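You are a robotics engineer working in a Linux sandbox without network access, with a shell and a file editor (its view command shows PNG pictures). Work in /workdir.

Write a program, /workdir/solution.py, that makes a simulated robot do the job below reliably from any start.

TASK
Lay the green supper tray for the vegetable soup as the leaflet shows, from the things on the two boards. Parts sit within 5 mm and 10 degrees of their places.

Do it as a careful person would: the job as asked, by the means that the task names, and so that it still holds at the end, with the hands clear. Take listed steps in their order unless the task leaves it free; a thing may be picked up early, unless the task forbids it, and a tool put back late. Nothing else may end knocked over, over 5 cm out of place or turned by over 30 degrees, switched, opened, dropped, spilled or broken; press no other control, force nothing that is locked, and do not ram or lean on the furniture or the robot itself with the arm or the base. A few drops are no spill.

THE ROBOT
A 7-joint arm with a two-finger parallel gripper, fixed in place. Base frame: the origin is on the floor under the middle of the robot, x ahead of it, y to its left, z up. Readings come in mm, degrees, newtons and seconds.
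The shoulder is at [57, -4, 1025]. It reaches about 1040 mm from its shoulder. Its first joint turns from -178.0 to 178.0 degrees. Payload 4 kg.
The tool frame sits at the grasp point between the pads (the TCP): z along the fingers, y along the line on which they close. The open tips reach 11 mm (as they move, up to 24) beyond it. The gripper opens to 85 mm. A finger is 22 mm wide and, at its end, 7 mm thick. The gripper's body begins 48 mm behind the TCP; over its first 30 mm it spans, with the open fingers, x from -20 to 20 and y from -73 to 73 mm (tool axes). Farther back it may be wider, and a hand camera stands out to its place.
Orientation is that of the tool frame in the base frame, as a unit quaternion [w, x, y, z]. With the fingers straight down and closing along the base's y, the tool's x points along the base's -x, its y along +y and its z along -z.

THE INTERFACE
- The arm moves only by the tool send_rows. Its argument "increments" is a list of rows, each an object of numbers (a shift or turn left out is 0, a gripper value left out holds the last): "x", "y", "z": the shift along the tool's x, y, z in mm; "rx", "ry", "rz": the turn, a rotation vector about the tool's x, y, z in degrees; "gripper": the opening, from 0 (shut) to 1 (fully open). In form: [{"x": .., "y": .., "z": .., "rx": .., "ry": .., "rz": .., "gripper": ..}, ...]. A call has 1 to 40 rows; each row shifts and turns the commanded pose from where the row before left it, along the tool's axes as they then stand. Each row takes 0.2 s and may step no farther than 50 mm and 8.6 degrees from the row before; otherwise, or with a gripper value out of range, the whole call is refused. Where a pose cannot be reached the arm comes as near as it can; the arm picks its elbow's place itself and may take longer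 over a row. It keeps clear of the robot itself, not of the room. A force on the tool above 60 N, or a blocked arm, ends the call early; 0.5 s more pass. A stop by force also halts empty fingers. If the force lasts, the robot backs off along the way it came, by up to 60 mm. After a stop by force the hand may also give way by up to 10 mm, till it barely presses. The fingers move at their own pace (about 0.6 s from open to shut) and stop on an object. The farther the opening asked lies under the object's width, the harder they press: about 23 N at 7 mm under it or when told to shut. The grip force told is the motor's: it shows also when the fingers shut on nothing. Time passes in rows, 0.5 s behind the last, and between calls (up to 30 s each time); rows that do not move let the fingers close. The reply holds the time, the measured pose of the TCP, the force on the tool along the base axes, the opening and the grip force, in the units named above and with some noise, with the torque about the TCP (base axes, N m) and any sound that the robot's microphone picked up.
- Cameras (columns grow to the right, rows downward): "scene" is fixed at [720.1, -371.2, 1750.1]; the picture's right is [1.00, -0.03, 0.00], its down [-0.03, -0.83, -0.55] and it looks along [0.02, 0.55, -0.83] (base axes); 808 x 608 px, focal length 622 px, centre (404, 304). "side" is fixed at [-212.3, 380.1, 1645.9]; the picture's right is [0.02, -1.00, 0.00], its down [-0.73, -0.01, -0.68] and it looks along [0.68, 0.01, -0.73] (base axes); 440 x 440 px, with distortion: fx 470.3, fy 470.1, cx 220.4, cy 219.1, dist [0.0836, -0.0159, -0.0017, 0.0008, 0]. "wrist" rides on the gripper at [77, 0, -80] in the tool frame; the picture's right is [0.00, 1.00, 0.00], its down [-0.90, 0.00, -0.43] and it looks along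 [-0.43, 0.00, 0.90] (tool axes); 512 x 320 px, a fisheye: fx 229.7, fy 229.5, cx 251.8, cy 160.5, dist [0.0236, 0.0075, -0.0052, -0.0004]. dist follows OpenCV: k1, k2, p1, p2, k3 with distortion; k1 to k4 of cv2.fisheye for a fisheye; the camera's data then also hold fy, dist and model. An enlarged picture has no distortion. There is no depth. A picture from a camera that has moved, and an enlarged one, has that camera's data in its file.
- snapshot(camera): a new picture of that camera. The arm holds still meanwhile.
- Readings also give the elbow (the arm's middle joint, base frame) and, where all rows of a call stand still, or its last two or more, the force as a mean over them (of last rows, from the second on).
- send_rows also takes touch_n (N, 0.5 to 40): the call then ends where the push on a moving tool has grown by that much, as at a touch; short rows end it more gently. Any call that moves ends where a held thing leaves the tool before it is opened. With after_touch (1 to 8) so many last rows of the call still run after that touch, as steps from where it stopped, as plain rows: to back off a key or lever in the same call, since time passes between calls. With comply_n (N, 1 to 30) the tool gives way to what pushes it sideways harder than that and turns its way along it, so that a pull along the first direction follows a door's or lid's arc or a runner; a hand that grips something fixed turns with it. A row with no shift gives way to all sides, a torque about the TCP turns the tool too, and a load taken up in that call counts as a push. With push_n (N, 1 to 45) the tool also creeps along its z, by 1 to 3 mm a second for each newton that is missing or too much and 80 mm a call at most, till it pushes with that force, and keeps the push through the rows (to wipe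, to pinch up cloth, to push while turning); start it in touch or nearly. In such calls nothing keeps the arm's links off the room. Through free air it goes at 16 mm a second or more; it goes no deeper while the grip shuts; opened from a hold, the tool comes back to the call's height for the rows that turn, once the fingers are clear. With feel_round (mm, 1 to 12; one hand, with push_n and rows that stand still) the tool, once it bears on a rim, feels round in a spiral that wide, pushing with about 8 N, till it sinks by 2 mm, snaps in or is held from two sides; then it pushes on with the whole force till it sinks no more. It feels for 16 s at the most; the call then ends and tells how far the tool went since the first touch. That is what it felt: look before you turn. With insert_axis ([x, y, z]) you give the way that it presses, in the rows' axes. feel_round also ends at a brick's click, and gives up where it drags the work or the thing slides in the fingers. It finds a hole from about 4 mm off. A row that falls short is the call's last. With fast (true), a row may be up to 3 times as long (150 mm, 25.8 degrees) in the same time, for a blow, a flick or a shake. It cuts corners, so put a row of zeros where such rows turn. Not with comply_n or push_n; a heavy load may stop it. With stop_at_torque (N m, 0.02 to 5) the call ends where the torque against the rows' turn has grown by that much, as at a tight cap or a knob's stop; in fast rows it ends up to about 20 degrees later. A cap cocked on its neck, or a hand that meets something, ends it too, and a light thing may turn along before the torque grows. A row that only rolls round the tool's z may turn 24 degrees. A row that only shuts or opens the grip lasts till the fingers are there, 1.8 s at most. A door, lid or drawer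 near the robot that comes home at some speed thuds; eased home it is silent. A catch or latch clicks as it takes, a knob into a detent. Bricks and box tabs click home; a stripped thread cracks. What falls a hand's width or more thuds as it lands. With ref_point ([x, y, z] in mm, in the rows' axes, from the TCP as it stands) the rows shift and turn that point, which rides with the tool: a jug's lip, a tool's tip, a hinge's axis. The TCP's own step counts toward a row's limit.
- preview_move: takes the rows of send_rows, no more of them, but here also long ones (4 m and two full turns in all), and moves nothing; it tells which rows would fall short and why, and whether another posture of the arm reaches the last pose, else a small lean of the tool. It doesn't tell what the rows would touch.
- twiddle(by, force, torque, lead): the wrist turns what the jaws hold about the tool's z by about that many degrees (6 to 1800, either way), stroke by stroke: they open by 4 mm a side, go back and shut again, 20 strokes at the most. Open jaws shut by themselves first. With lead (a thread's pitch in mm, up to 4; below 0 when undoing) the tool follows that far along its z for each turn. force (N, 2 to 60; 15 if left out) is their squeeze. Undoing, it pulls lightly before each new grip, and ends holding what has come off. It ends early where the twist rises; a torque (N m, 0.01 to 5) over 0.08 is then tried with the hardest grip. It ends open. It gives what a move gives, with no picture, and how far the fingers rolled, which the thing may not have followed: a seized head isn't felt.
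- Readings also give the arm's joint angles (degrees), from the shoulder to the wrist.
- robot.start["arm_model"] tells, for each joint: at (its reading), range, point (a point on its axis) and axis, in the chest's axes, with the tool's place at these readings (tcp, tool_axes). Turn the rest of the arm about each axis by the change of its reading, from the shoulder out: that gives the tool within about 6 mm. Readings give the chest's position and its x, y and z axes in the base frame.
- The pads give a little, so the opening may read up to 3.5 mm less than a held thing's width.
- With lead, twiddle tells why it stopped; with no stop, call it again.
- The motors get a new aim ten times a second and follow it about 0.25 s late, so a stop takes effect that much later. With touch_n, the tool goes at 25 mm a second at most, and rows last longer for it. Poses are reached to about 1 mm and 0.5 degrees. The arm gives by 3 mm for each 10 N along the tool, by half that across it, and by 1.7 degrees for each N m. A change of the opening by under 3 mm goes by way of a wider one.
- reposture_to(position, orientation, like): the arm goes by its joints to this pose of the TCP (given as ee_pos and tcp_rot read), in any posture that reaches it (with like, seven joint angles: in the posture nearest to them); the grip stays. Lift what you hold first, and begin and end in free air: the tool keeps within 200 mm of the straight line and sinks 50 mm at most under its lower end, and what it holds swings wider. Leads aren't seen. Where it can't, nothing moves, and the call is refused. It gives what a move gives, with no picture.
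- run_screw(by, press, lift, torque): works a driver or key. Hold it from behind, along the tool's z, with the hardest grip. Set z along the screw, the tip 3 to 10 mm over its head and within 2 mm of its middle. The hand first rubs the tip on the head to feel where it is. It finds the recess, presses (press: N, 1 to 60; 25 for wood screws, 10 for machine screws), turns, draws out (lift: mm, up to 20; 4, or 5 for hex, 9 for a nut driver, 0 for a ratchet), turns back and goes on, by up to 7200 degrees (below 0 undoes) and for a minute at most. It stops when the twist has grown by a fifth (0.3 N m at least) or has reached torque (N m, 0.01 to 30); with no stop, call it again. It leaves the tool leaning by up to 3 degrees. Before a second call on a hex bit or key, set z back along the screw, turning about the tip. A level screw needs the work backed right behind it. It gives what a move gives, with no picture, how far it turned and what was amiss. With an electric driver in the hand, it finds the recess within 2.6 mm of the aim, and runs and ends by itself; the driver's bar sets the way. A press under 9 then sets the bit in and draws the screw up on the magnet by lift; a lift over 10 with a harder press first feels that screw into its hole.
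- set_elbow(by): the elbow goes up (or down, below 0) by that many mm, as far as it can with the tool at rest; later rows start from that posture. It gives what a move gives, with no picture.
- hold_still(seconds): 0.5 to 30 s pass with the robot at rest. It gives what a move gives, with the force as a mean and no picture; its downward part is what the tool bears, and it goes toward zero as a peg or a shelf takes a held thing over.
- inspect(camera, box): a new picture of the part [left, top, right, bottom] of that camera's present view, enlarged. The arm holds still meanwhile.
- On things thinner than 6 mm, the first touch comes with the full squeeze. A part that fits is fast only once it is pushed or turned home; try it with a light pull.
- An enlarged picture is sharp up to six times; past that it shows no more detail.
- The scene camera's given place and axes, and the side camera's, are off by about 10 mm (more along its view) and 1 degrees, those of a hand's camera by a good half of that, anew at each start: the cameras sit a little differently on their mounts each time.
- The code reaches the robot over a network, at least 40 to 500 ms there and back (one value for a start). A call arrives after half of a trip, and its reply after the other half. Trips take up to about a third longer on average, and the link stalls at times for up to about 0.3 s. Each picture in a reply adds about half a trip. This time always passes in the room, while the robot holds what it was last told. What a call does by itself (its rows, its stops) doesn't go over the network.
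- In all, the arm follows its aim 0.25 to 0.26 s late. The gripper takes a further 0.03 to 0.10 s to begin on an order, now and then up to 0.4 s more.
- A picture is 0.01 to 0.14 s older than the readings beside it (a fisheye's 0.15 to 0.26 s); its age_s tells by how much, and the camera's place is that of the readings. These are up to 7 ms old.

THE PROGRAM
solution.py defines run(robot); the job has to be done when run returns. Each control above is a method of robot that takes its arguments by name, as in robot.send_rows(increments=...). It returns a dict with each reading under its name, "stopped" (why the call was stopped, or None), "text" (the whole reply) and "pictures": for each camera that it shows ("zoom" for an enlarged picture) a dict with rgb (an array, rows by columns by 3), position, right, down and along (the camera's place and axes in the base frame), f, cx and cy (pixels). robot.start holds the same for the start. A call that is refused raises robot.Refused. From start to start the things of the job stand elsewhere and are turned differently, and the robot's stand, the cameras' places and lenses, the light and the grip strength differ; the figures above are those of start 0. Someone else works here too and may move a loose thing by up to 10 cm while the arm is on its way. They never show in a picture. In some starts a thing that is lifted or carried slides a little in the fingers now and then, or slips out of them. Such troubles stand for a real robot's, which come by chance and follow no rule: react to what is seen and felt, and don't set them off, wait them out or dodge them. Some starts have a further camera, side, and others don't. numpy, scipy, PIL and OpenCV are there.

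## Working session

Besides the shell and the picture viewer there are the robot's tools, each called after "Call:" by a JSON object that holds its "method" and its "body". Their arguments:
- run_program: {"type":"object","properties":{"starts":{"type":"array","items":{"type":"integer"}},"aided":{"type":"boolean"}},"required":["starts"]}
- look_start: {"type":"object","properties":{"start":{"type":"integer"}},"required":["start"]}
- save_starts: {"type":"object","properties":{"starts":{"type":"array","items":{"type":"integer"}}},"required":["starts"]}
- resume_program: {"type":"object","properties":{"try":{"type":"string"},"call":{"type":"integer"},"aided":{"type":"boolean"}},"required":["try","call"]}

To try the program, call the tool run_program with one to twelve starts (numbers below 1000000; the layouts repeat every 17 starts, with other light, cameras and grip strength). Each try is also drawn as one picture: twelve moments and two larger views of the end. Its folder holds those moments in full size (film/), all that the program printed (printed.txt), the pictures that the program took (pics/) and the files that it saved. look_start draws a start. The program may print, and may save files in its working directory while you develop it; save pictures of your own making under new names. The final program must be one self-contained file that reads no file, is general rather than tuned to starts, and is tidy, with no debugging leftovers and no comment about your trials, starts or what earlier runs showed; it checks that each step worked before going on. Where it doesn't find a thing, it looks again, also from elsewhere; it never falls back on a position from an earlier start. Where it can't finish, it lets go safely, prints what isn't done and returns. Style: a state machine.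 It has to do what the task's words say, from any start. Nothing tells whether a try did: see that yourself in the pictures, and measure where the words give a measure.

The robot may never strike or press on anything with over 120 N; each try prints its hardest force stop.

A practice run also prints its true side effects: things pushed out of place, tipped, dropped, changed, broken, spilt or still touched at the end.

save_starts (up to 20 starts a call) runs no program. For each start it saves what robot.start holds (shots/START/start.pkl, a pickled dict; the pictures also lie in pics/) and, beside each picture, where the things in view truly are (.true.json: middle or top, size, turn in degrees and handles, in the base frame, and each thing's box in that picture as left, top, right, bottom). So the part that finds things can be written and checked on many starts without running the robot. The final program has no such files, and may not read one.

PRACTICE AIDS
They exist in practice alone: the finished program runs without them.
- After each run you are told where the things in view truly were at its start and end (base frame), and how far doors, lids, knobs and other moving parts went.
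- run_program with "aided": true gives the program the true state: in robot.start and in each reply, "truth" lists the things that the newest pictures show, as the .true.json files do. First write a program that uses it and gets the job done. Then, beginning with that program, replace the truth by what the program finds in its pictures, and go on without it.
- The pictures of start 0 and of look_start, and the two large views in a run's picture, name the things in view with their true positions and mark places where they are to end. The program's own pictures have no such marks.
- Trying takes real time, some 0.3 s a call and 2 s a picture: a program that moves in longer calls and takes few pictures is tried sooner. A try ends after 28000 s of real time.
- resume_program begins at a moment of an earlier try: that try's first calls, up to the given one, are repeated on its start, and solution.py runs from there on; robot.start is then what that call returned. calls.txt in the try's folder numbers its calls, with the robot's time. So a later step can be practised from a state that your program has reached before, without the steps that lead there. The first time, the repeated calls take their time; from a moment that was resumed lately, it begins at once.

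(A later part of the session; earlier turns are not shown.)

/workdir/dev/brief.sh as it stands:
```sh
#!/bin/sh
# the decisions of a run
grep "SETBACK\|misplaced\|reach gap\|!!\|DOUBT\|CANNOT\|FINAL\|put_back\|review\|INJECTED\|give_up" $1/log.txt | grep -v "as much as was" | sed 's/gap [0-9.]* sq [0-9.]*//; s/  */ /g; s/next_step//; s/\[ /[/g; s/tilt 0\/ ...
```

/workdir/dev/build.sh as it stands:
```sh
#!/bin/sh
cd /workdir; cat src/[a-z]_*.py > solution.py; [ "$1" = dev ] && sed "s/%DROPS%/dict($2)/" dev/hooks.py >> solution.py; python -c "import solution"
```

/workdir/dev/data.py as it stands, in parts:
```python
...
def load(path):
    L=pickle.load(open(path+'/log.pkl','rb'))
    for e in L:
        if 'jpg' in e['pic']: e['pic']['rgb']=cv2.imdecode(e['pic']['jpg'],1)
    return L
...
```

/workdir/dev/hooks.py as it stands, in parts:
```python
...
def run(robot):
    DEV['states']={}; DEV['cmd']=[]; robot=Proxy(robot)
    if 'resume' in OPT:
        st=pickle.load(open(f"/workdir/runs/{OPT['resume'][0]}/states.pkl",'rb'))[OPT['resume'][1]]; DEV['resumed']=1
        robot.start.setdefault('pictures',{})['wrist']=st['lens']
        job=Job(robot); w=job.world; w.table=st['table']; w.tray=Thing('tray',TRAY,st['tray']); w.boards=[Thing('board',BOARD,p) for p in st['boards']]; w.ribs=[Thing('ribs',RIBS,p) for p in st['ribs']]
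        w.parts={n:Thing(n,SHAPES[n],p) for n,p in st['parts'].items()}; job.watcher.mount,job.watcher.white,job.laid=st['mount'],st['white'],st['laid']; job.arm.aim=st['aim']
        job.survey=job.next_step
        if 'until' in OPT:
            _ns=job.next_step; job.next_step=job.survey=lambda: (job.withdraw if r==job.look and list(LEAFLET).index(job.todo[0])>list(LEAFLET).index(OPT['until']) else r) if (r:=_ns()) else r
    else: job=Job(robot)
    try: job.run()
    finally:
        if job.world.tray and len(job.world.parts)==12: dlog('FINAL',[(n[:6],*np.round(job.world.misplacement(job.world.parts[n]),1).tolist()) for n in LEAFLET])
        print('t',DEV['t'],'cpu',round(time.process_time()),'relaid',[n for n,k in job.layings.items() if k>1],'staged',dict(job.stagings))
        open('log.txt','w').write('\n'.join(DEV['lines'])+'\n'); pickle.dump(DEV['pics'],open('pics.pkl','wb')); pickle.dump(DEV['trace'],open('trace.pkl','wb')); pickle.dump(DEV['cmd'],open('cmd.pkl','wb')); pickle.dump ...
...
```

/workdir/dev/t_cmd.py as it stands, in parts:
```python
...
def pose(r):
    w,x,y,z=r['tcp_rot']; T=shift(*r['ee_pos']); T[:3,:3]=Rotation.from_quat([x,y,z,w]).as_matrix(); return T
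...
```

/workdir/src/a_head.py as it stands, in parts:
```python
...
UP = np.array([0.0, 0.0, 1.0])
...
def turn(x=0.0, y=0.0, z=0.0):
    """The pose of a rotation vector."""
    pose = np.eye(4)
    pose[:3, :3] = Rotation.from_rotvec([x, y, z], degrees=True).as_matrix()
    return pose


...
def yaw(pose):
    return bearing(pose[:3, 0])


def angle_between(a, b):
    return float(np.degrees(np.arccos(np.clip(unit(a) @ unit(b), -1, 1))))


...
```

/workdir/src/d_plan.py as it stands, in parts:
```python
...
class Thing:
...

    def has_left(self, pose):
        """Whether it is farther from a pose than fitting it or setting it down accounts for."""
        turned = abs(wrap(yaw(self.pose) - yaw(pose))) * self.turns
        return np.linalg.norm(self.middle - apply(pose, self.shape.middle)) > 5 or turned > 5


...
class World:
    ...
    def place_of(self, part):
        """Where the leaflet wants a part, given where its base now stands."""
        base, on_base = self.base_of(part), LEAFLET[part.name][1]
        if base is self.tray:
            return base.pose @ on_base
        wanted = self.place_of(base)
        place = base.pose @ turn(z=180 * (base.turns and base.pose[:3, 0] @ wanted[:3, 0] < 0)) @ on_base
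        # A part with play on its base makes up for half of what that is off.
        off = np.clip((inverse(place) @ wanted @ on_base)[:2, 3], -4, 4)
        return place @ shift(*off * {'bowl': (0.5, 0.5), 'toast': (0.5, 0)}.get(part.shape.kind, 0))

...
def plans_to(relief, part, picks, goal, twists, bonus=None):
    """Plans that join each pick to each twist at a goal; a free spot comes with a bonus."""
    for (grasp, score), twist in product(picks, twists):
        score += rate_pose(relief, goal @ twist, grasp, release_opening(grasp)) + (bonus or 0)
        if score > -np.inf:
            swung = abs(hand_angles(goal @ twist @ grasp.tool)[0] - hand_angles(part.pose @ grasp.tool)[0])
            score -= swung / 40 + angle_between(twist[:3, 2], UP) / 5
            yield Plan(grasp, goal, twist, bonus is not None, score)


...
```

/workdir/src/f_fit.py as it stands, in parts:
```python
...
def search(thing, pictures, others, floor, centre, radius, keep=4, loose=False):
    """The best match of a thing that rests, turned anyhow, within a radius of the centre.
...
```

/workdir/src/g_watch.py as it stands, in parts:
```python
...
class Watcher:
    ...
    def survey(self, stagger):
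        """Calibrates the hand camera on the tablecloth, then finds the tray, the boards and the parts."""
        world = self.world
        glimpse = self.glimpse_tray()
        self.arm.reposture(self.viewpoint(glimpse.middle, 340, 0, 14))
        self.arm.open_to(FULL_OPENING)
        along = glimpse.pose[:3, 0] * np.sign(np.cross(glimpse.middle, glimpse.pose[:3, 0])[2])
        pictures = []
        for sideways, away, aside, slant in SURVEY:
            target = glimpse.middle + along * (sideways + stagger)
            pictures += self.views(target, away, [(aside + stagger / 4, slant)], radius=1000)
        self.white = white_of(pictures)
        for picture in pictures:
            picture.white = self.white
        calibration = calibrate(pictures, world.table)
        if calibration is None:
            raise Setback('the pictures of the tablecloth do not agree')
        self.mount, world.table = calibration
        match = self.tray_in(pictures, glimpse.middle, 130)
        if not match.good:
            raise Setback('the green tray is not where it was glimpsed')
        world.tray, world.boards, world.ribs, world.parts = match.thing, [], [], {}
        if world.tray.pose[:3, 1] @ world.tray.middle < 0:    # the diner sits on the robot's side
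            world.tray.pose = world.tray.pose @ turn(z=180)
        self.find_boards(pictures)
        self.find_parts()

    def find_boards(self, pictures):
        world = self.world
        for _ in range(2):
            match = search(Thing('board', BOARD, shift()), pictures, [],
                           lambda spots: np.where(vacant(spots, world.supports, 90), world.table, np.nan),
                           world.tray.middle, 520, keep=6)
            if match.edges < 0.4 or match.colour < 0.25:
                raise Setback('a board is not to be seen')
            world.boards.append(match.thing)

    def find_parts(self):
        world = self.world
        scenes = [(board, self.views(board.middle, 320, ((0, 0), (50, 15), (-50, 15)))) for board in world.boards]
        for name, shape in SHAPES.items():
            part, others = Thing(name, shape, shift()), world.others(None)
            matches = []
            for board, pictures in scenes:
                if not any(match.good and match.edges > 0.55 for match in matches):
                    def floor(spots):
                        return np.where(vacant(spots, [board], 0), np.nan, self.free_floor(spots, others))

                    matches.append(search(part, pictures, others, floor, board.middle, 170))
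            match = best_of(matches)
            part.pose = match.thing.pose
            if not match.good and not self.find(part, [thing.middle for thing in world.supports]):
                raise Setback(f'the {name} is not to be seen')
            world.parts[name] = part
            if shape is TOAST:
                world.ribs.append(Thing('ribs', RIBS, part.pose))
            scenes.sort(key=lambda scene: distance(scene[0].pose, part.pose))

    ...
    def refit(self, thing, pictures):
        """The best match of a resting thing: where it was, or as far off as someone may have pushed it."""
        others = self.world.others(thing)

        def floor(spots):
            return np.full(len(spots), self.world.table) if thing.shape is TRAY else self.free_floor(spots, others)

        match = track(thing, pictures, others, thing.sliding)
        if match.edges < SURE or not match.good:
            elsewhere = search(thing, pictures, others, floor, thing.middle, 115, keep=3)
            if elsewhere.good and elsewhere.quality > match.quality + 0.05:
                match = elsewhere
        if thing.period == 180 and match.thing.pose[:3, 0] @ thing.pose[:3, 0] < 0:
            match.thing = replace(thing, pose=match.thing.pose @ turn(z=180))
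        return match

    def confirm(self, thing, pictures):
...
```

```bash
cd /workdir; python -m dev.score runs/019_*; for r in runs/019_*; do echo $r; sh dev/brief.sh $r 150 | grep -v "reach\|DOUBT"; done
```

```text
019_start101 max 2.4 mm 0 deg | block 1.6 olive 1.7 salt 1.8 pepper 2.3 almond 2.4 saucer 2.2 bowl 1.1 rack 0.7 t1 2.0 t2 0.6 t3 1.3 spoon 1.7
019_start106 max 2.0 mm 1 deg | block 0.0 olive 0.8 salt 0.1 pepper 0.1 almond 1.6 saucer 1.6 bowl 0.6 rack 0.2 t1 2.0 t2 0.8 t3 0.7 spoon 0.5
019_start108 max 1.9 mm 0 deg | block 0.4 olive 0.5 salt 1.1 pepper 1.4 almond 0.4 saucer 1.6 bowl 0.2 rack 1.5 t1 1.9 t2 1.5 t3 1.2 spoon 0.6
runs/019_start101
 270.5 cruet block  misplaced [1.1 0.1] out/side 0.4 0.8 ERR [-0. 0.1 -0.9] yaw -0.3 TRAY ERR [0.4 0.7 -0.1] yaw -0.1
 364.4 salt pot  misplaced [0.7 0. ] out/side 0.3 0.6 ERR [0.3 0.9 -0.9] TRAY ERR [0.4 0.7 -0.1] yaw -0.1
 459.9 pepper pot  misplaced [0.4 0. ] out/side 0.4 0.1 ERR [-0.2 0.7 -0.9] TRAY ERR [0.4 0.7 -0.1] yaw -0.1
 553.9 olive oil cruet  misplaced [0.6 0. ] out/side -0.3 -0.5 ERR [0.2 0.3 -1.4] TRAY ERR [0.4 0.7 -0.1] yaw -0.1
 643.1 almond oil cruet  misplaced [1.3 0. ] out/side 1.1 0.7 ERR [0.2 0.7 -1.4] TRAY ERR [0.4 0.7 -0.1] yaw -0.1
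 747.6 saucer  misplaced [1.8 0. ] out/side -1.8 -0.3 ERR [-0.3 0.9 -0.9] TRAY ERR [0.4 0.8 -0.1] yaw -0.2
 847.3 bowl  misplaced [0.4 0. ] out/side 0.1 -0.4 ERR [0.2 0.4 -0.4] TRAY ERR [0.4 0.8 -0.1] yaw -0.2
 948.4 toast rack  misplaced [0.8 0.2] out/side 0.0 -0.7 ERR [0.2 0.8 -0.4] yaw -0.0 TRAY ERR [0.5 1. -0.1] yaw -0.2
1049.4 far toast  misplaced [2. 0.1] out/side -1.8 0.9 ERR [-0.2 0.9 -0.9] yaw 0.0 TRAY ERR [0.5 1. -0.1] yaw -0.2
1144.1 middle toast  misplaced [1.1 0.1] out/side -0.3 1.0 ERR [0.3 0.7 -0.9] yaw -0.1 TRAY ERR [0.5 1. -0.1] yaw -0.2
1241.5 near toast  misplaced [2.2 0.1] out/side -1.8 1.3 ERR [0.5 0.8 -0.9] yaw 0.1 TRAY ERR [0.5 1. -0.1] yaw -0.2
1343.8 spoon  misplaced [1.1 0.1] out/side 0.8 -0.7 ERR [-1.5 -1. -0.9] tilt 0/23 yaw -0.1 TRAY ERR [0.3 0.8 -0.1] yaw -0.2
1343.8 spoon review 
1429.7 FINAL [('cruet ', 1.3, 0.2), ('salt p', 0.8, 0.0), ('pepper', 0.9, 0.0), ('olive ', 0.3, 0.0), ('almond', 2.1, 0.0), ('saucer', 1.6, 0.0), ('bo
runs/019_start106
 215.1 cruet block  misplaced [0.3 0. ] out/side -0.0 -0.2 ERR [-0.3 1. -0.6] yaw 0.1 TRAY ERR [-0. 1. 0.2] yaw 0.1
 297.7 salt pot  misplaced [0.6 0. ] out/side 0.5 -0.4 ERR [0.1 0.7 -0.6] TRAY ERR [-0. 1. 0.2] yaw 0.1
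 377.7 pepper pot  misplaced [0.9 0. ] out/side 0.8 -0.3 ERR [0.5 0.8 -0.6] TRAY ERR [-0. 1. 0.2] yaw 0.1
 462.8 olive oil cruet  misplaced [0.7 0. ] out/side 0.2 -0.7 ERR [0.1 0.9 -1.1] TRAY ERR [-0. 1. 0.2] yaw 0.1
 544.5 almond oil cruet  misplaced [0.9 0. ] out/side 0.5 0.7 ERR [-0. 0.1 -1.1] TRAY ERR [-0. 1. 0.2] yaw 0.1
 635.4 saucer  misplaced [1.8 0. ] out/side 0.1 -1.8 ERR [-0. 0.4 -0.6] TRAY ERR [0.4 1.1 0.2] yaw 0.2
 711.7 bowl  misplaced [1. 0.] out/side -0.2 -0.9 ERR [0.4 0.9 -0.1] TRAY ERR [0.4 1.1 0.2] yaw 0.2
 801.5 toast rack  misplaced [1.1 0.1] out/side 0.8 -0.7 ERR [0.8 0.2 -0.1] yaw 0.1 TRAY ERR [0.2 1.1 0.2] yaw 0.2
 896.0 far toast  misplaced [0.7 0.4] out/side 0.3 0.6 ERR [0.5 1.2 -0.6] yaw -0.2 TRAY ERR [0.2 1.1 0.2] yaw 0.2
 987.5 middle toast  misplaced [0.9 0.1] out/side 0.2 0.9 ERR [0. 0.8 -0.6] yaw 0.3 TRAY ERR [0.2 1.1 0.2] yaw 0.2
1075.0 near toast  misplaced [1.4 0.1] out/side 1.2 0.6 ERR [-0.2 1. -0.6] yaw -0.6 TRAY ERR [0.2 1.1 0.2] yaw 0.2
1165.0 spoon  misplaced [0.8 0.2] out/side 0.8 -0.0 ERR [-0.5 -0.2 -0.6] tilt 0/23 yaw -0.1 TRAY ERR [0.2 1.1 0.2] yaw 0.1
1165.0 spoon review 
1250.1 FINAL [('cruet ', 0.5, 0.0), ('salt p', 0.6, 0.0), ('pepper', 1.0, 0.0), ('olive ', 0.3, 0.0), ('almond', 1.4, 0.0), ('saucer', 1.6, 0.0), ('bo
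runs/019_start108
 230.5 cruet block  misplaced [0.8 0.1] out/side -0.1 0.7 ERR [0.1 0.2 -0.8] yaw -0.1 TRAY ERR [-0.1 0.5 0. ] yaw -0.2
 317.1 salt pot  misplaced [0.7 0. ] out/side 0.4 -0.5 ERR [0.5 0.4 -0.8] TRAY ERR [-0.1 0.5 0. ] yaw -0.2
 399.2 pepper pot  misplaced [1. 0.] out/side 0.9 0.4 ERR [0.2 0.8 -0.8] TRAY ERR [-0.1 0.5 0. ] yaw -0.2
 482.8 olive oil cruet  misplaced [0.8 0. ] out/side 0.5 0.6 ERR [-0.2 0.5 -1.3] TRAY ERR [-0.1 0.5 0. ] yaw -0.2
 569.2 almond oil cruet  misplaced [0.4 0. ] out/side 0.2 0.4 ERR [0.6 0.2 -1.3] TRAY ERR [-0.1 0.5 0. ] yaw -0.2
 660.7 saucer  misplaced [1.5 0. ] out/side -1.2 -0.9 ERR [0.2 0.4 -0.8] TRAY ERR [-0.3 0. 0. ] yaw -0.1
 742.5 bowl  misplaced [0.3 0. ] out/side 0.1 0.3 ERR [-0.2 0.8 -0.3] TRAY ERR [-0.3 0. 0. ] yaw -0.1
 841.0 toast rack  misplaced [1. 0.1] out/side 0.8 0.4 ERR [0.1 0.4 -0.3] yaw -0.2 TRAY ERR [-0.4 0.1 0. ] yaw -0.1
 935.1 far toast  misplaced [1.5 0. ] out/side -0.7 1.4 ERR [0.3 0.5 -0.8] yaw -0.2 TRAY ERR [-0.4 0.1 0. ] yaw -0.1
1024.4 middle toast  misplaced [0.9 0.3] out/side -0.7 0.5 ERR [-0.3 0.5 -0.8] yaw -0.0 TRAY ERR [-0.4 0.1 0. ] yaw -0.1
1107.2 near toast  misplaced [1.6 0.3] out/side -1.0 1.2 ERR [0.6 0.5 -0.8] yaw -0.4 TRAY ERR [-0.4 0.1 0. ] yaw -0.1
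1201.9 spoon  misplaced [0.6 0. ] out/side 0.5 -0.4 ERR [-0.6 -0.6 -0.8] tilt 0/23 yaw -0.1 TRAY ERR [-0.4 0.2 0. ] yaw -0.1
1201.9 spoon review 
1256.3 FINAL [('cruet ', 0.6, 0.0), ('salt p', 0.7, 0.0), ('pepper', 1.2, 0.0), ('olive ', 1.0, 0.0), ('almond', 1.0, 0.0), ('saucer', 1.2, 0.0), ('bo
```

View /workdir/runs/019_start101/film.png

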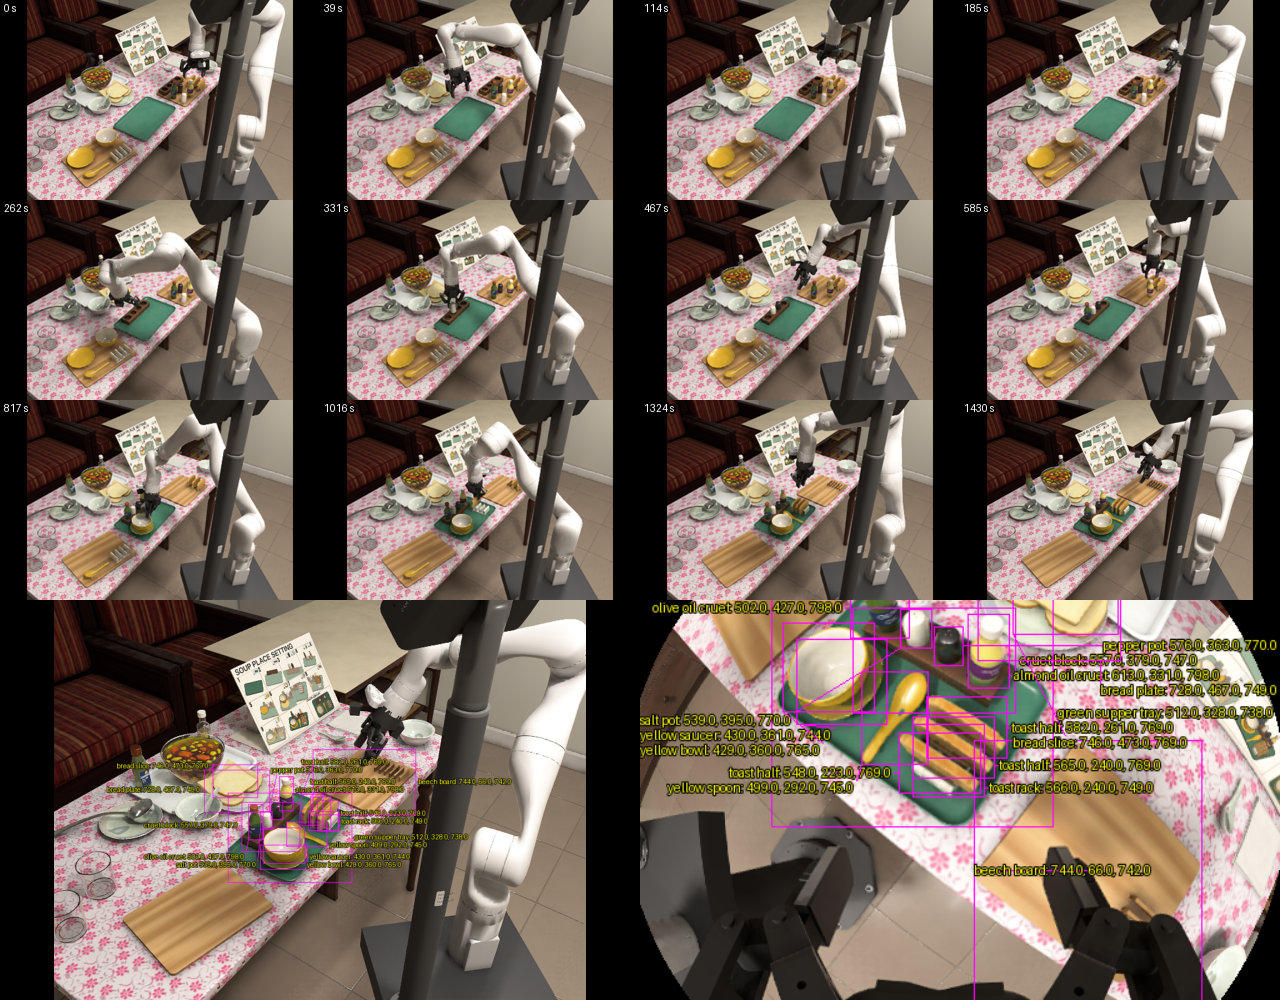

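```bash
cd /workdir; ls -t pics | head -40; ls dev; ls runs/00[0-3]*/pics 2>/dev/null | head -30
```

```text
a.png
b.png
plan_avg.png
plan6.png
plan2.png
m2.png
m1.png
m0.png
__pycache__
aided_job.py
brief.sh
build.sh
calib.pkl
cam.py
data.py
ed.py
hooks.py
lib.py
lib0.py
log.sh
meas.py
mont.py
mv.py
plan.py
plantest.py
score.py
show.py
showlog.py
survey_job.py
t_cal.py
t_cal2.py
t_cmd.py
t_cmd2.py
t_hand.py
t_over.py
t_refine.py
t_saucer.py
t_search.py
t_shape.py
t_shape2.py
t_shape3.py
tmp.py
tr.py
001_zoom.png
002_zoom.png
003_zoom.png
005_zoom.png
006_zoom.png
007_zoom.png
```

```bash
cd /workdir; ls runs/00[0-8]*/pics/* runs/00[0-8]*/*.png | head -60; ls runs
```

```text
runs/001_start0/film.png
runs/001_start0/pics/001_zoom.png
runs/001_start0/pics/002_zoom.png
runs/001_start0/pics/003_zoom.png
runs/001_start0/pics/005_zoom.png
runs/001_start0/pics/006_zoom.png
runs/001_start0/pics/007_zoom.png
runs/003_start0/film.png
runs/004_start0/film.png
runs/005_start16/film.png
runs/005_start2/film.png
runs/005_start6/film.png
runs/006_start0/film.png
runs/007_start0/film.png
runs/007_start0/pics/000_scene.json
runs/007_start0/pics/000_scene.png
runs/007_start0/pics/000_side.json
runs/007_start0/pics/000_side.png
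runs/007_start0/pics/000_wrist.json
runs/007_start0/pics/000_wrist.png
runs/007_start0/pics/006_zoom.json
runs/007_start0/pics/006_zoom.png
runs/007_start0/pics/008_zoom.json
runs/007_start0/pics/008_zoom.png
runs/007_start0/pics/011_zoom.json
runs/007_start0/pics/011_zoom.png
runs/007_start0/pics/012_zoom.json
runs/007_start0/pics/012_zoom.png
runs/007_start0/pics/016_zoom.json
runs/007_start0/pics/016_zoom.png
runs/007_start0/pics/017_zoom.json
runs/007_start0/pics/017_zoom.png
runs/007_start0/pics/021_zoom.json
runs/007_start0/pics/021_zoom.png
runs/007_start0/pics/022_zoom.json
runs/007_start0/pics/022_zoom.png
runs/008_start0/film.png
runs/008_start0/pics/000_scene.json
runs/008_start0/pics/000_scene.png
runs/008_start0/pics/000_side.json
runs/008_start0/pics/000_side.png
runs/008_start0/pics/000_wrist.json
runs/008_start0/pics/000_wrist.png
runs/008_start0/pics/001_zoom.json
runs/008_start0/pics/001_zoom.png
runs/008_start0/pics/002_zoom.json
runs/008_start0/pics/002_zoom.png
runs/008_start0/pics/007_zoom.json
runs/008_start0/pics/007_zoom.png
runs/008_start0/pics/064_zoom.json
runs/008_start0/pics/064_zoom.png
runs/008_start0/pics/065_zoom.json
runs/008_start0/pics/065_zoom.png
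runs/008_start0/pics/066_zoom.json
runs/008_start0/pics/066_zoom.png
runs/008_start0/pics/071_zoom.json
runs/008_start0/pics/071_zoom.png
runs/008_start0/pics/075_zoom.json
runs/008_start0/pics/075_zoom.png
001_start0
003_start0
004_start0
005_start16
005_start2
005_start6
006_start0
007_start0
008_start0
009_start0
009_start6
010_start1
010_start2
010_start3
010_start4
011_start22
011_start24
011_start25
011_start26
011_start27
011_start28
011_start29
011_start30
011_start31
011_start32
012_start1
013_start2
014_start2
014_start3
014_start5
015_start7
015_start8
016_start10
016_start11
016_start9
017_start12
017_start13
017_start14
018_start15
018_start17
019_start101
019_start106
019_start108
```

View /workdir/pics/plan_avg.png

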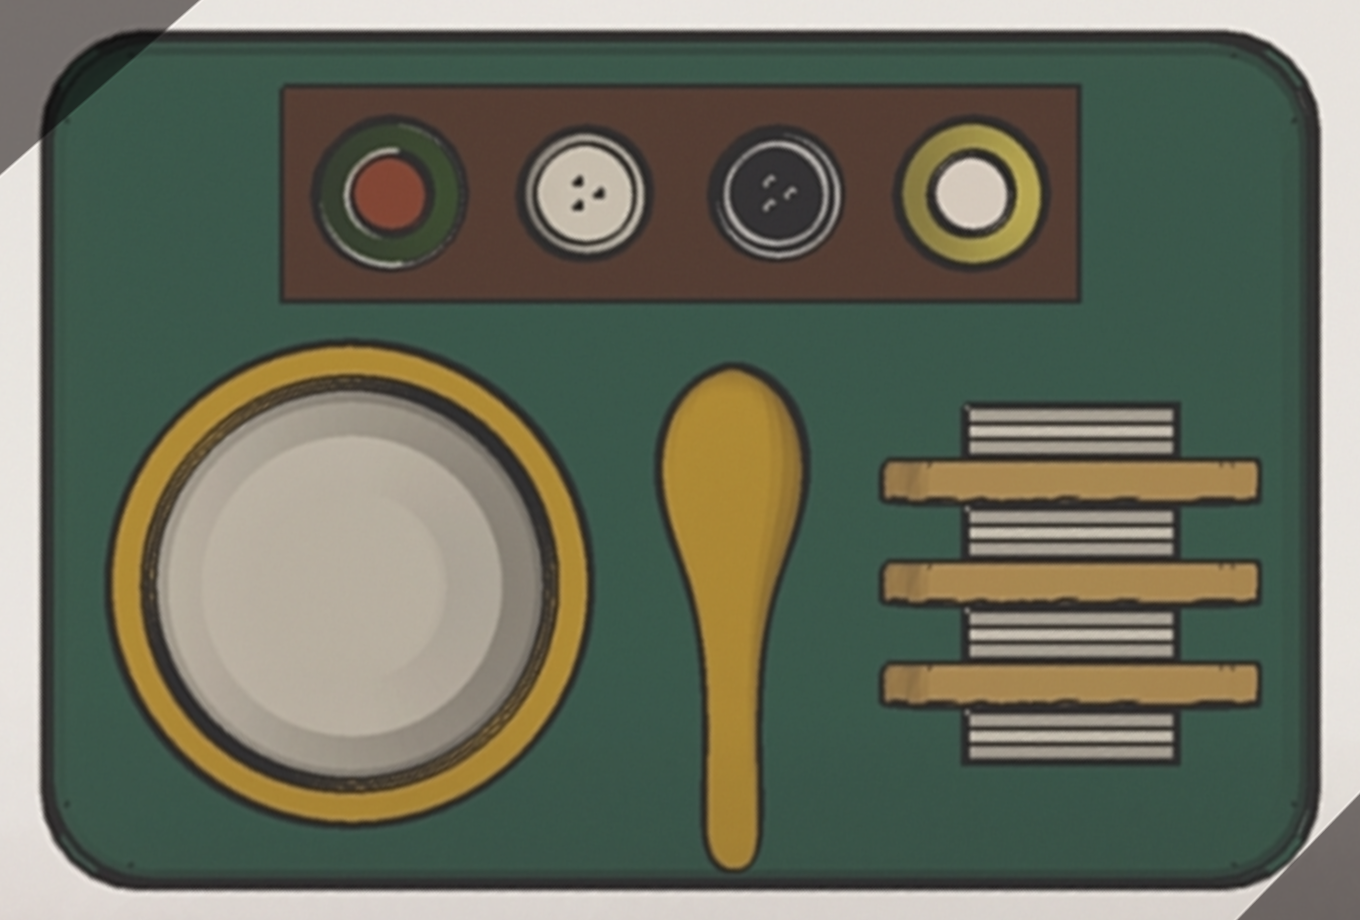

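```bash
cd /workdir; cat dev/show.py; grep -n "almond oil cruet \(look\|check\|reach\)" -A3 runs/019_start101/log.txt | grep "pic\|check\|look" | head; python - <<'EOF'
import pickle,cv2,numpy as np
P=pickle.load(open('runs/019_start101/pics.pkl','rb'))
idx=[i for i,p in enumerate(P) if 'almond' in p['state'] or 'review' in p['state']]
print([(i,P[i]['state']) for i in idx])
ims=[cv2.resize(cv2.imdecode(P[i]['jpg'],1)[...,::-1],(512,512)) for i in idx[:6]]
cv2.imwrite('pics/a.png',np.vstack([np.hstack(ims[:3]),np.hstack(ims[3:6])]))
EOF
```

```text
from dev.lib import *
# show RUN index...: pictures with the believed things drawn in
def world_of(e):
    w=World(e['table'])
    for n,p in e['things']:
        if n=='board': w.boards.append(Thing(n,BOARD,p))
        elif n=='tray': w.tray=Thing(n,TRAY,p)
        else: w.parts[n]=Thing(n,SHAPES[n],p)
    return w
if __name__=='__main__':
    P=run_pics(sys.argv[1]); ims=[]
    for i in sys.argv[2:]:
        p=P[int(i)]; w=world_of(p.e); o=w.others(None); im=overlay(p,o,o) if not i.startswith('+') else p.rgb.copy()
        cv2.putText(im,f"{i} {p.e['t']:.0f}",(4,18),0,.6,(0,0,255),2); ims.append(im)
    sheet(ims,cols=min(3,len(ims)),S=480)
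152: 553.9 almond oil cruet look gap 85.3 sq 0.0 
153- 568.1    pic 45
156: 568.1 almond oil cruet reach gap 85.3 sq 0.1 score 34.9 w36 pick 0 [-0. -0.  0.] place -11 call 176
157- 578.1    pic 46
169: 622.0 almond oil cruet check gap 43.0 sq 0.1 
170- 628.6    pic 49
171- 634.4    pic 50
172- 643.1    pic 51
[(45, 'almond oil cruet look'), (46, 'almond oil cruet reach'), (47, 'almond oil cruet grip'), (48, 'almond oil cruet carry'), (49, 'almond oil cruet check'), (50, 'almond oil cruet check'), (51, 'almond oil cruet check'), (105, 'spoon review'), (106, 'spoon review'), (107, 'spoon review'), (108, 'spoon review'), (109, 'spoon review'), (110, 'spoon review')]
```

View /workdir/pics/a.png

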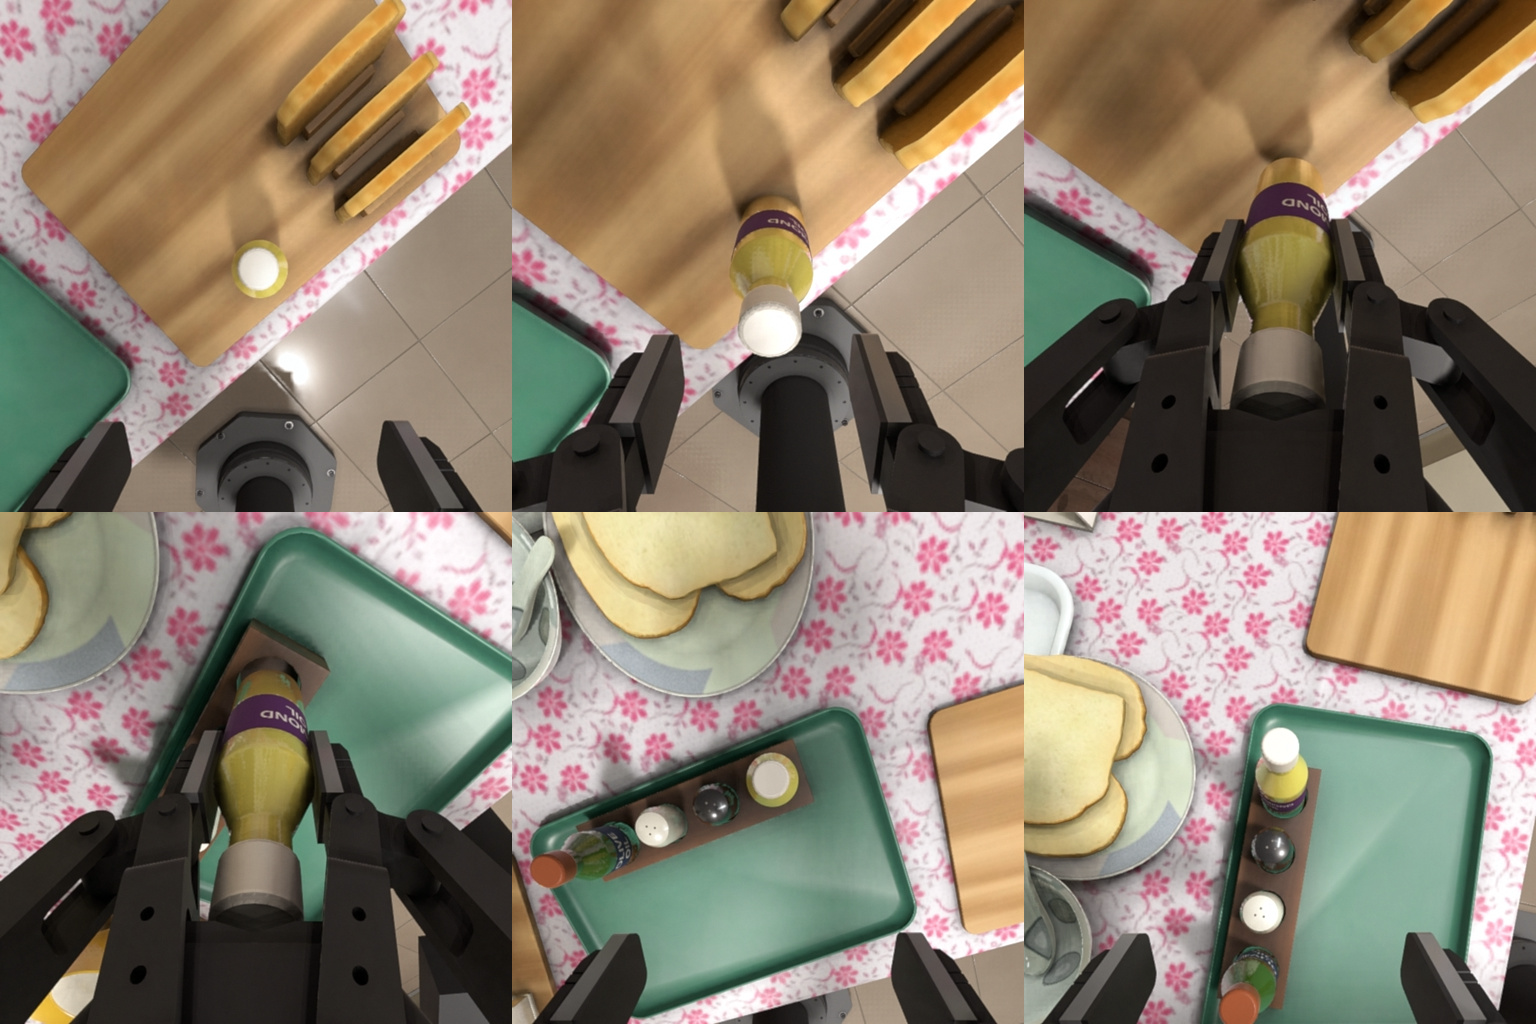

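```bash
cd /workdir; python - <<'EOF'
import cv2,glob,numpy as np
fs=sorted(glob.glob('runs/001_start0/pics/*_zoom.png'))
ims=[cv2.imread(f) for f in fs]; print([i.shape for i in ims])
ims=[cv2.resize(i,(400,400)) for i in ims]
cv2.imwrite('pics/a.png',np.vstack([np.hstack(ims[:3]),np.hstack(ims[3:6])]))
EOF
ls runs/003_start0 runs/004_start0 runs/005_start2 runs/006_start0
```

```text
[(608, 808, 3), (608, 808, 3), (608, 808, 3), (608, 808, 3), (608, 808, 3), (608, 808, 3)]
runs/003_start0:
calls.txt
film.png
log.pkl
printed.txt
solution.py

runs/004_start0:
calls.txt
film.png
log.pkl
printed.txt
solution.py

runs/005_start2:
calls.txt
film.png
printed.txt
solution.py

runs/006_start0:
calls.txt
film.png
log.pkl
printed.txt
solution.py
```

View /workdir/pics/a.png

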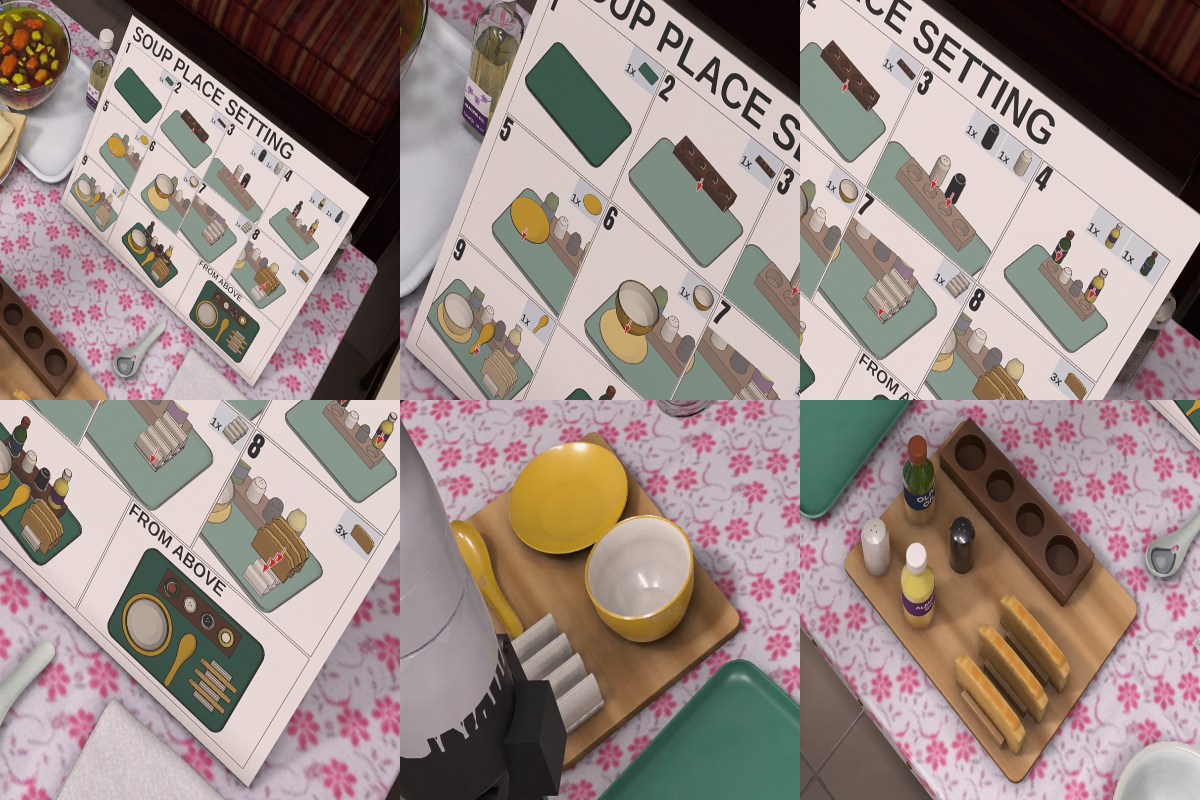

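```bash
cd /workdir; cat > /tmp/e1.py <<'EOF'
from dev.ed import *
sub('src/d_plan.py','''    def has_left(self, pose):
''','''    def along(self, direction):
        """The same thing, turned end for end if that leaves it alike and points its x towards a direction."""
        return replace(self, pose=self.pose @ turn(z=180 * (self.period == 180 and self.pose[:3, 0] @ direction < 0)))

    def has_left(self, pose):
''')
sub('src/d_plan.py','''        place = base.pose @ turn(z=180 * (base.turns and base.pose[:3, 0] @ wanted[:3, 0] < 0)) @ on_base
''','''        place = base.along(wanted[:3, 0]).pose @ on_base
''')
sub('src/d_plan.py','''            score -= swung / 40 + angle_between(twist[:3, 2], UP) / 5
''','''            faces_away = not part.turns and abs(yaw(twist)) > 1    # a round part had best keep its front to the diner
            score -= swung / 40 + angle_between(twist[:3, 2], UP) / 5 + 2 * faces_away
''')
sub('src/g_watch.py','''        world.tray, world.boards, world.ribs, world.parts = match.thing, [], [], {}
        if world.tray.pose[:3, 1] @ world.tray.middle < 0:    # the diner sits on the robot's side
            world.tray.pose = world.tray.pose @ turn(z=180)
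''','''        world.tray, world.boards, world.ribs, world.parts = match.thing.along(right), [], [], {}
''')
sub('src/g_watch.py','''        along = glimpse.pose[:3, 0] * np.sign(np.cross(glimpse.middle, glimpse.pose[:3, 0])[2])
''','''        right = glimpse.along(np.cross(glimpse.middle, UP)).pose[:3, 0]    # the diner sits on the robot's side
''')
sub('src/g_watch.py',"target = glimpse.middle + along * (sideways + stagger)","target = glimpse.middle - right * (sideways + stagger)")
sub('src/g_watch.py',"world.boards.append(match.thing)","world.boards.append(match.thing.along(world.tray.pose[:3, 0]))")
sub('src/g_watch.py',"matches.append(search(part, pictures, others, floor, board.middle, 170))","matches.append(search(replace(part, pose=board.pose), pictures, others, floor, board.middle, 170))")
sub('src/g_watch.py','''        if thing.period == 180 and match.thing.pose[:3, 0] @ thing.pose[:3, 0] < 0:
            match.thing = replace(thing, pose=match.thing.pose @ turn(z=180))
        return match
''','''        return replace(match, thing=match.thing.along(thing.pose[:3, 0]))
''')
sub('dev/hooks.py',"'cpu',round(time.process_time()),","'cpu',round(time.process_time()),'MB',__import__('resource').getrusage(0).ru_maxrss//1024,")
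EOF
PYTHONPATH=$PYTHONPATH:/workdir python /tmp/e1.py; sh dev/build.sh dev; python - <<'EOF'
import numpy as np
m=np.array([500,300,738.]); x=np.array([.707,-.707,0])
print(x*np.sign(np.cross(m,x)[2]), np.cross(m,[0,0,1]))
EOF
grep -n "toast" runs/018_start17/log.txt | grep "INJ\|reach\|misplaced\|SETB\|search" | cut -c1-190 | tail -50;  grep "INJ" runs/018_start17/log.txt
```

```text
[-0.707  0.707 -0.   ] [ 300. -500.    0.]grep: runs/018_start17/log.txt: No such file or directory
grep: runs/018_start17/log.txt: No such file or directory
```

Call:
{"method": "run_program", "body": {"starts": [120,121,122,124], "aided": true}}

```text
start 120: the program ran to its end; ended at 1166 s after 467 calls; force stops 0; side effects: none; picture: runs/020_start120/film.png
truly, at the start (base frame, mm): green supper tray middle [498.0, 321.0, 738.0], turned -45.0 degrees; cruet block middle [806.0, 157.0, 752.0], turned -44.0 degrees; olive oil cruet middle [693.0, 163.0, 797.0], turned -44.0 degrees; salt pot middle [644.0, 113.0, 769.0], turned -44.0 degrees; pepper pot middle [743.0, 114.0, 769.0], turned -44.0 degrees; almond oil cruet middle [694.0, 64.0, 797.0], turned -44.0 degrees; yellow saucer middle [261.0, 663.0, 749.0], turned -49.0 degrees; yellow bowl middle [359.0, 553.0, 766.0], turned -49.0 degrees; toast rack middle [277.0, 482.0, 754.0], turned 41.0 degrees; toast half middle [771.0, -25.0, 768.0], turned -44.0 degrees; toast half middle [796.0, 0.0, 768.0], turned -44.0 degrees; toast half middle [822.0, 26.0, 768.0], turned -44.0 degrees; yellow spoon middle [190.0, 580.0, 750.0], turned -49.0 degrees
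truly, at the end (base frame, mm): green supper tray middle [498.0, 320.0, 738.0], turned -45.0 degrees; cruet block middle [545.0, 367.0, 747.0], turned -45.0 degrees; olive oil cruet middle [495.0, 418.0, 798.0], turned -45.0 degrees; salt pot middle [529.0, 384.0, 770.0], turned -45.0 degrees; pepper pot middle [563.0, 350.0, 770.0], turned -46.0 degrees; almond oil cruet middle [597.0, 315.0, 798.0], turned -45.0 degrees; yellow saucer middle [418.0, 358.0, 744.0], turned -48.0 degrees; yellow bowl middle [418.0, 358.0, 765.0], turned -46.0 degrees; toast rack middle [543.0, 227.0, 749.0], turned -46.0 degrees; toast half middle [525.0, 210.0, 769.0], turned -46.0 degrees; toast half middle [562.0, 246.0, 769.0], turned -46.0 degrees; toast half middle [543.0, 229.0, 769.0], turned -46.0 degrees; yellow spoon middle [482.0, 286.0, 745.0], turned -135.0 degrees; beech board middle [775.0, 90.0, 742.0], turned -44.0 degrees; bread plate middle [728.0, 467.0, 749.0], turned -45.0 degrees; bread slice middle [746.0, 473.0, 769.0]
The tray is laid.
t 1165.9 cpu 334 MB 755 relaid ['saucer'] staged {}

start 121: the program ran to its end; ended at 1141 s after 455 calls; force stops 0; side effects: none; picture: runs/020_start121/film.png
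truly, at the start (base frame, mm): green supper tray middle [534.0, 337.0, 738.0], turned -47.0 degrees; cruet block middle [795.0, 136.0, 752.0], turned -48.0 degrees; olive oil cruet middle [683.0, 149.0, 797.0], turned -48.0 degrees; salt pot middle [631.0, 103.0, 769.0], turned -48.0 degrees; pepper pot middle [730.0, 97.0, 769.0], turned -48.0 degrees; almond oil cruet middle [678.0, 51.0, 797.0], turned -48.0 degrees; yellow saucer middle [251.0, 651.0, 749.0], turned -42.0 degrees; yellow bowl middle [361.0, 554.0, 766.0], turned -42.0 degrees; toast rack middle [288.0, 474.0, 754.0], turned 48.0 degrees; toast half middle [749.0, -44.0, 768.0], turned -48.0 degrees; toast half middle [776.0, -20.0, 768.0], turned -48.0 degrees; toast half middle [803.0, 4.0, 768.0], turned -48.0 degrees; yellow spoon middle [190.0, 560.0, 750.0], turned -42.0 degrees; beech board middle [279.0, 574.0, 734.0], turned -42.0 degrees
truly, at the end (base frame, mm): green supper tray middle [534.0, 336.0, 738.0], turned -47.0 degrees; cruet block middle [581.0, 382.0, 747.0], turned -47.0 degrees; olive oil cruet middle [531.0, 434.0, 798.0], turned -46.0 degrees; salt pot middle [564.0, 400.0, 770.0], turned -47.0 degrees; pepper pot middle [599.0, 365.0, 770.0], turned -47.0 degrees; almond oil cruet middle [632.0, 329.0, 798.0], turned -47.0 degrees; yellow saucer middle [454.0, 375.0, 744.0], turned -47.0 degrees; yellow bowl middle [453.0, 378.0, 765.0], turned -47.0 degrees; toast rack middle [576.0, 242.0, 749.0], turned -47.0 degrees; toast half middle [557.0, 226.0, 769.0], turned -47.0 degrees; toast half middle [577.0, 242.0, 769.0], turned -47.0 degrees; toast half middle [596.0, 260.0, 769.0], turned -47.0 degrees; yellow spoon middle [516.0, 302.0, 745.0], turned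 -136.0 degrees; beech board middle [760.0, 71.0, 742.0], turned -48.0 degrees; bread plate middle [728.0, 467.0, 749.0], turned -45.0 degrees; bread slice middle [746.0, 473.0, 769.0]
The tray is laid.
t 1141.0 cpu 335 MB 755 relaid [] staged {}

start 122: the program ran to its end; ended at 1121 s after 443 calls; force stops 0; side effects: none; picture: runs/020_start122/film.png
truly, at the start (base frame, mm): green supper tray middle [552.0, 319.0, 738.0], turned -46.0 degrees; cruet block middle [787.0, 130.0, 752.0], turned -44.0 degrees; olive oil cruet middle [673.0, 135.0, 797.0], turned -44.0 degrees; salt pot middle [625.0, 84.0, 769.0], turned -44.0 degrees; pepper pot middle [724.0, 86.0, 769.0], turned -44.0 degrees; almond oil cruet middle [675.0, 36.0, 797.0], turned -44.0 degrees; yellow saucer middle [269.0, 634.0, 749.0], turned -46.0 degrees; yellow bowl middle [373.0, 530.0, 766.0], turned -46.0 degrees; toast rack middle [295.0, 455.0, 754.0], turned 44.0 degrees; toast half middle [754.0, -53.0, 768.0], turned -44.0 degrees; toast half middle [779.0, -27.0, 768.0], turned -44.0 degrees; toast half middle [804.0, -1.0, 768.0], turned -44.0 degrees; yellow spoon middle [203.0, 547.0, 750.0], turned -46.0 degrees; beech board middle [756.0, 62.0, 742.0], turned -44.0 degrees
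truly, at the end (base frame, mm): green supper tray middle [552.0, 319.0, 738.0], turned -46.0 degrees; cruet block middle [600.0, 366.0, 747.0], turned -46.0 degrees; olive oil cruet middle [549.0, 419.0, 798.0], turned -45.0 degrees; salt pot middle [584.0, 383.0, 770.0], turned -46.0 degrees; pepper pot middle [618.0, 349.0, 770.0], turned -46.0 degrees; almond oil cruet middle [651.0, 313.0, 798.0], turned -46.0 degrees; yellow saucer middle [472.0, 357.0, 744.0], turned -48.0 degrees; yellow bowl middle [473.0, 358.0, 765.0], turned -46.0 degrees; toast rack middle [596.0, 225.0, 749.0], turned -46.0 degrees; toast half middle [579.0, 208.0, 769.0], turned -46.0 degrees; toast half middle [615.0, 244.0, 769.0], turned -46.0 degrees; toast half middle [597.0, 226.0, 769.0], turned -45.0 degrees; yellow spoon middle [535.0, 284.0, 745.0], turned -136.0 degrees; beech board middle [756.0, 62.0, 742.0], turned -44.0 degrees; bread plate middle [728.0, 468.0, 749.0], turned -45.0 degrees; bread slice middle [746.0, 473.0, 769.0]
cruet block: it is not to be seen in the hand
The tray is laid.
t 1120.7 cpu 350 MB 739 relaid ['cruet block'] staged {}

start 124: the program ran to its end; ended at 1108 s after 449 calls; force stops 0; side effects: none; picture: runs/020_start124/film.png
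truly, at the start (base frame, mm): green supper tray middle [540.0, 299.0, 738.0], turned -37.0 degrees; cruet block middle [809.0, 131.0, 752.0], turned -44.0 degrees; olive oil cruet middle [695.0, 137.0, 797.0], turned -44.0 degrees; salt pot middle [646.0, 87.0, 769.0], turned -44.0 degrees; pepper pot middle [745.0, 88.0, 769.0], turned -44.0 degrees; almond oil cruet middle [696.0, 38.0, 797.0], turned -44.0 degrees; yellow saucer middle [254.0, 644.0, 749.0], turned -38.0 degrees; yellow bowl middle [371.0, 555.0, 766.0], turned -38.0 degrees; toast rack middle [305.0, 470.0, 754.0], turned 52.0 degrees; toast half middle [774.0, -52.0, 768.0], turned -44.0 degrees; toast half middle [799.0, -26.0, 768.0], turned -44.0 degrees; toast half middle [824.0, 0.0, 768.0], turned -44.0 degrees; yellow spoon middle [201.0, 549.0, 750.0], turned -38.0 degrees; beech board middle [288.0, 570.0, 734.0], turned -38.0 degrees
truly, at the end (base frame, mm): green supper tray middle [540.0, 298.0, 738.0], turned -37.0 degrees; cruet block middle [581.0, 353.0, 747.0], turned -37.0 degrees; olive oil cruet middle [524.0, 396.0, 798.0], turned -36.0 degrees; salt pot middle [562.0, 367.0, 770.0], turned -37.0 degrees; pepper pot middle [601.0, 338.0, 770.0], turned -37.0 degrees; almond oil cruet middle [640.0, 310.0, 798.0], turned -37.0 degrees; yellow saucer middle [455.0, 322.0, 744.0], turned -38.0 degrees; yellow bowl middle [455.0, 323.0, 765.0], turned -37.0 degrees; toast rack middle [600.0, 214.0, 749.0], turned -37.0 degrees; toast half middle [584.0, 195.0, 769.0], turned -37.0 degrees; toast half middle [600.0, 216.0, 769.0], turned -37.0 degrees; toast half middle [616.0, 235.0, 769.0], turned -37.0 degrees; yellow spoon middle [528.0, 261.0, 745.0], turned -127.0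 degrees; beech board middle [777.0, 64.0, 742.0], turned -44.0 degrees; bread plate middle [728.0, 468.0, 749.0], turned -45.0 degrees; bread slice middle [746.0, 473.0, 769.0]
The tray is laid.
t 1107.5 cpu 335 MB 735 relaid [] staged {}
```

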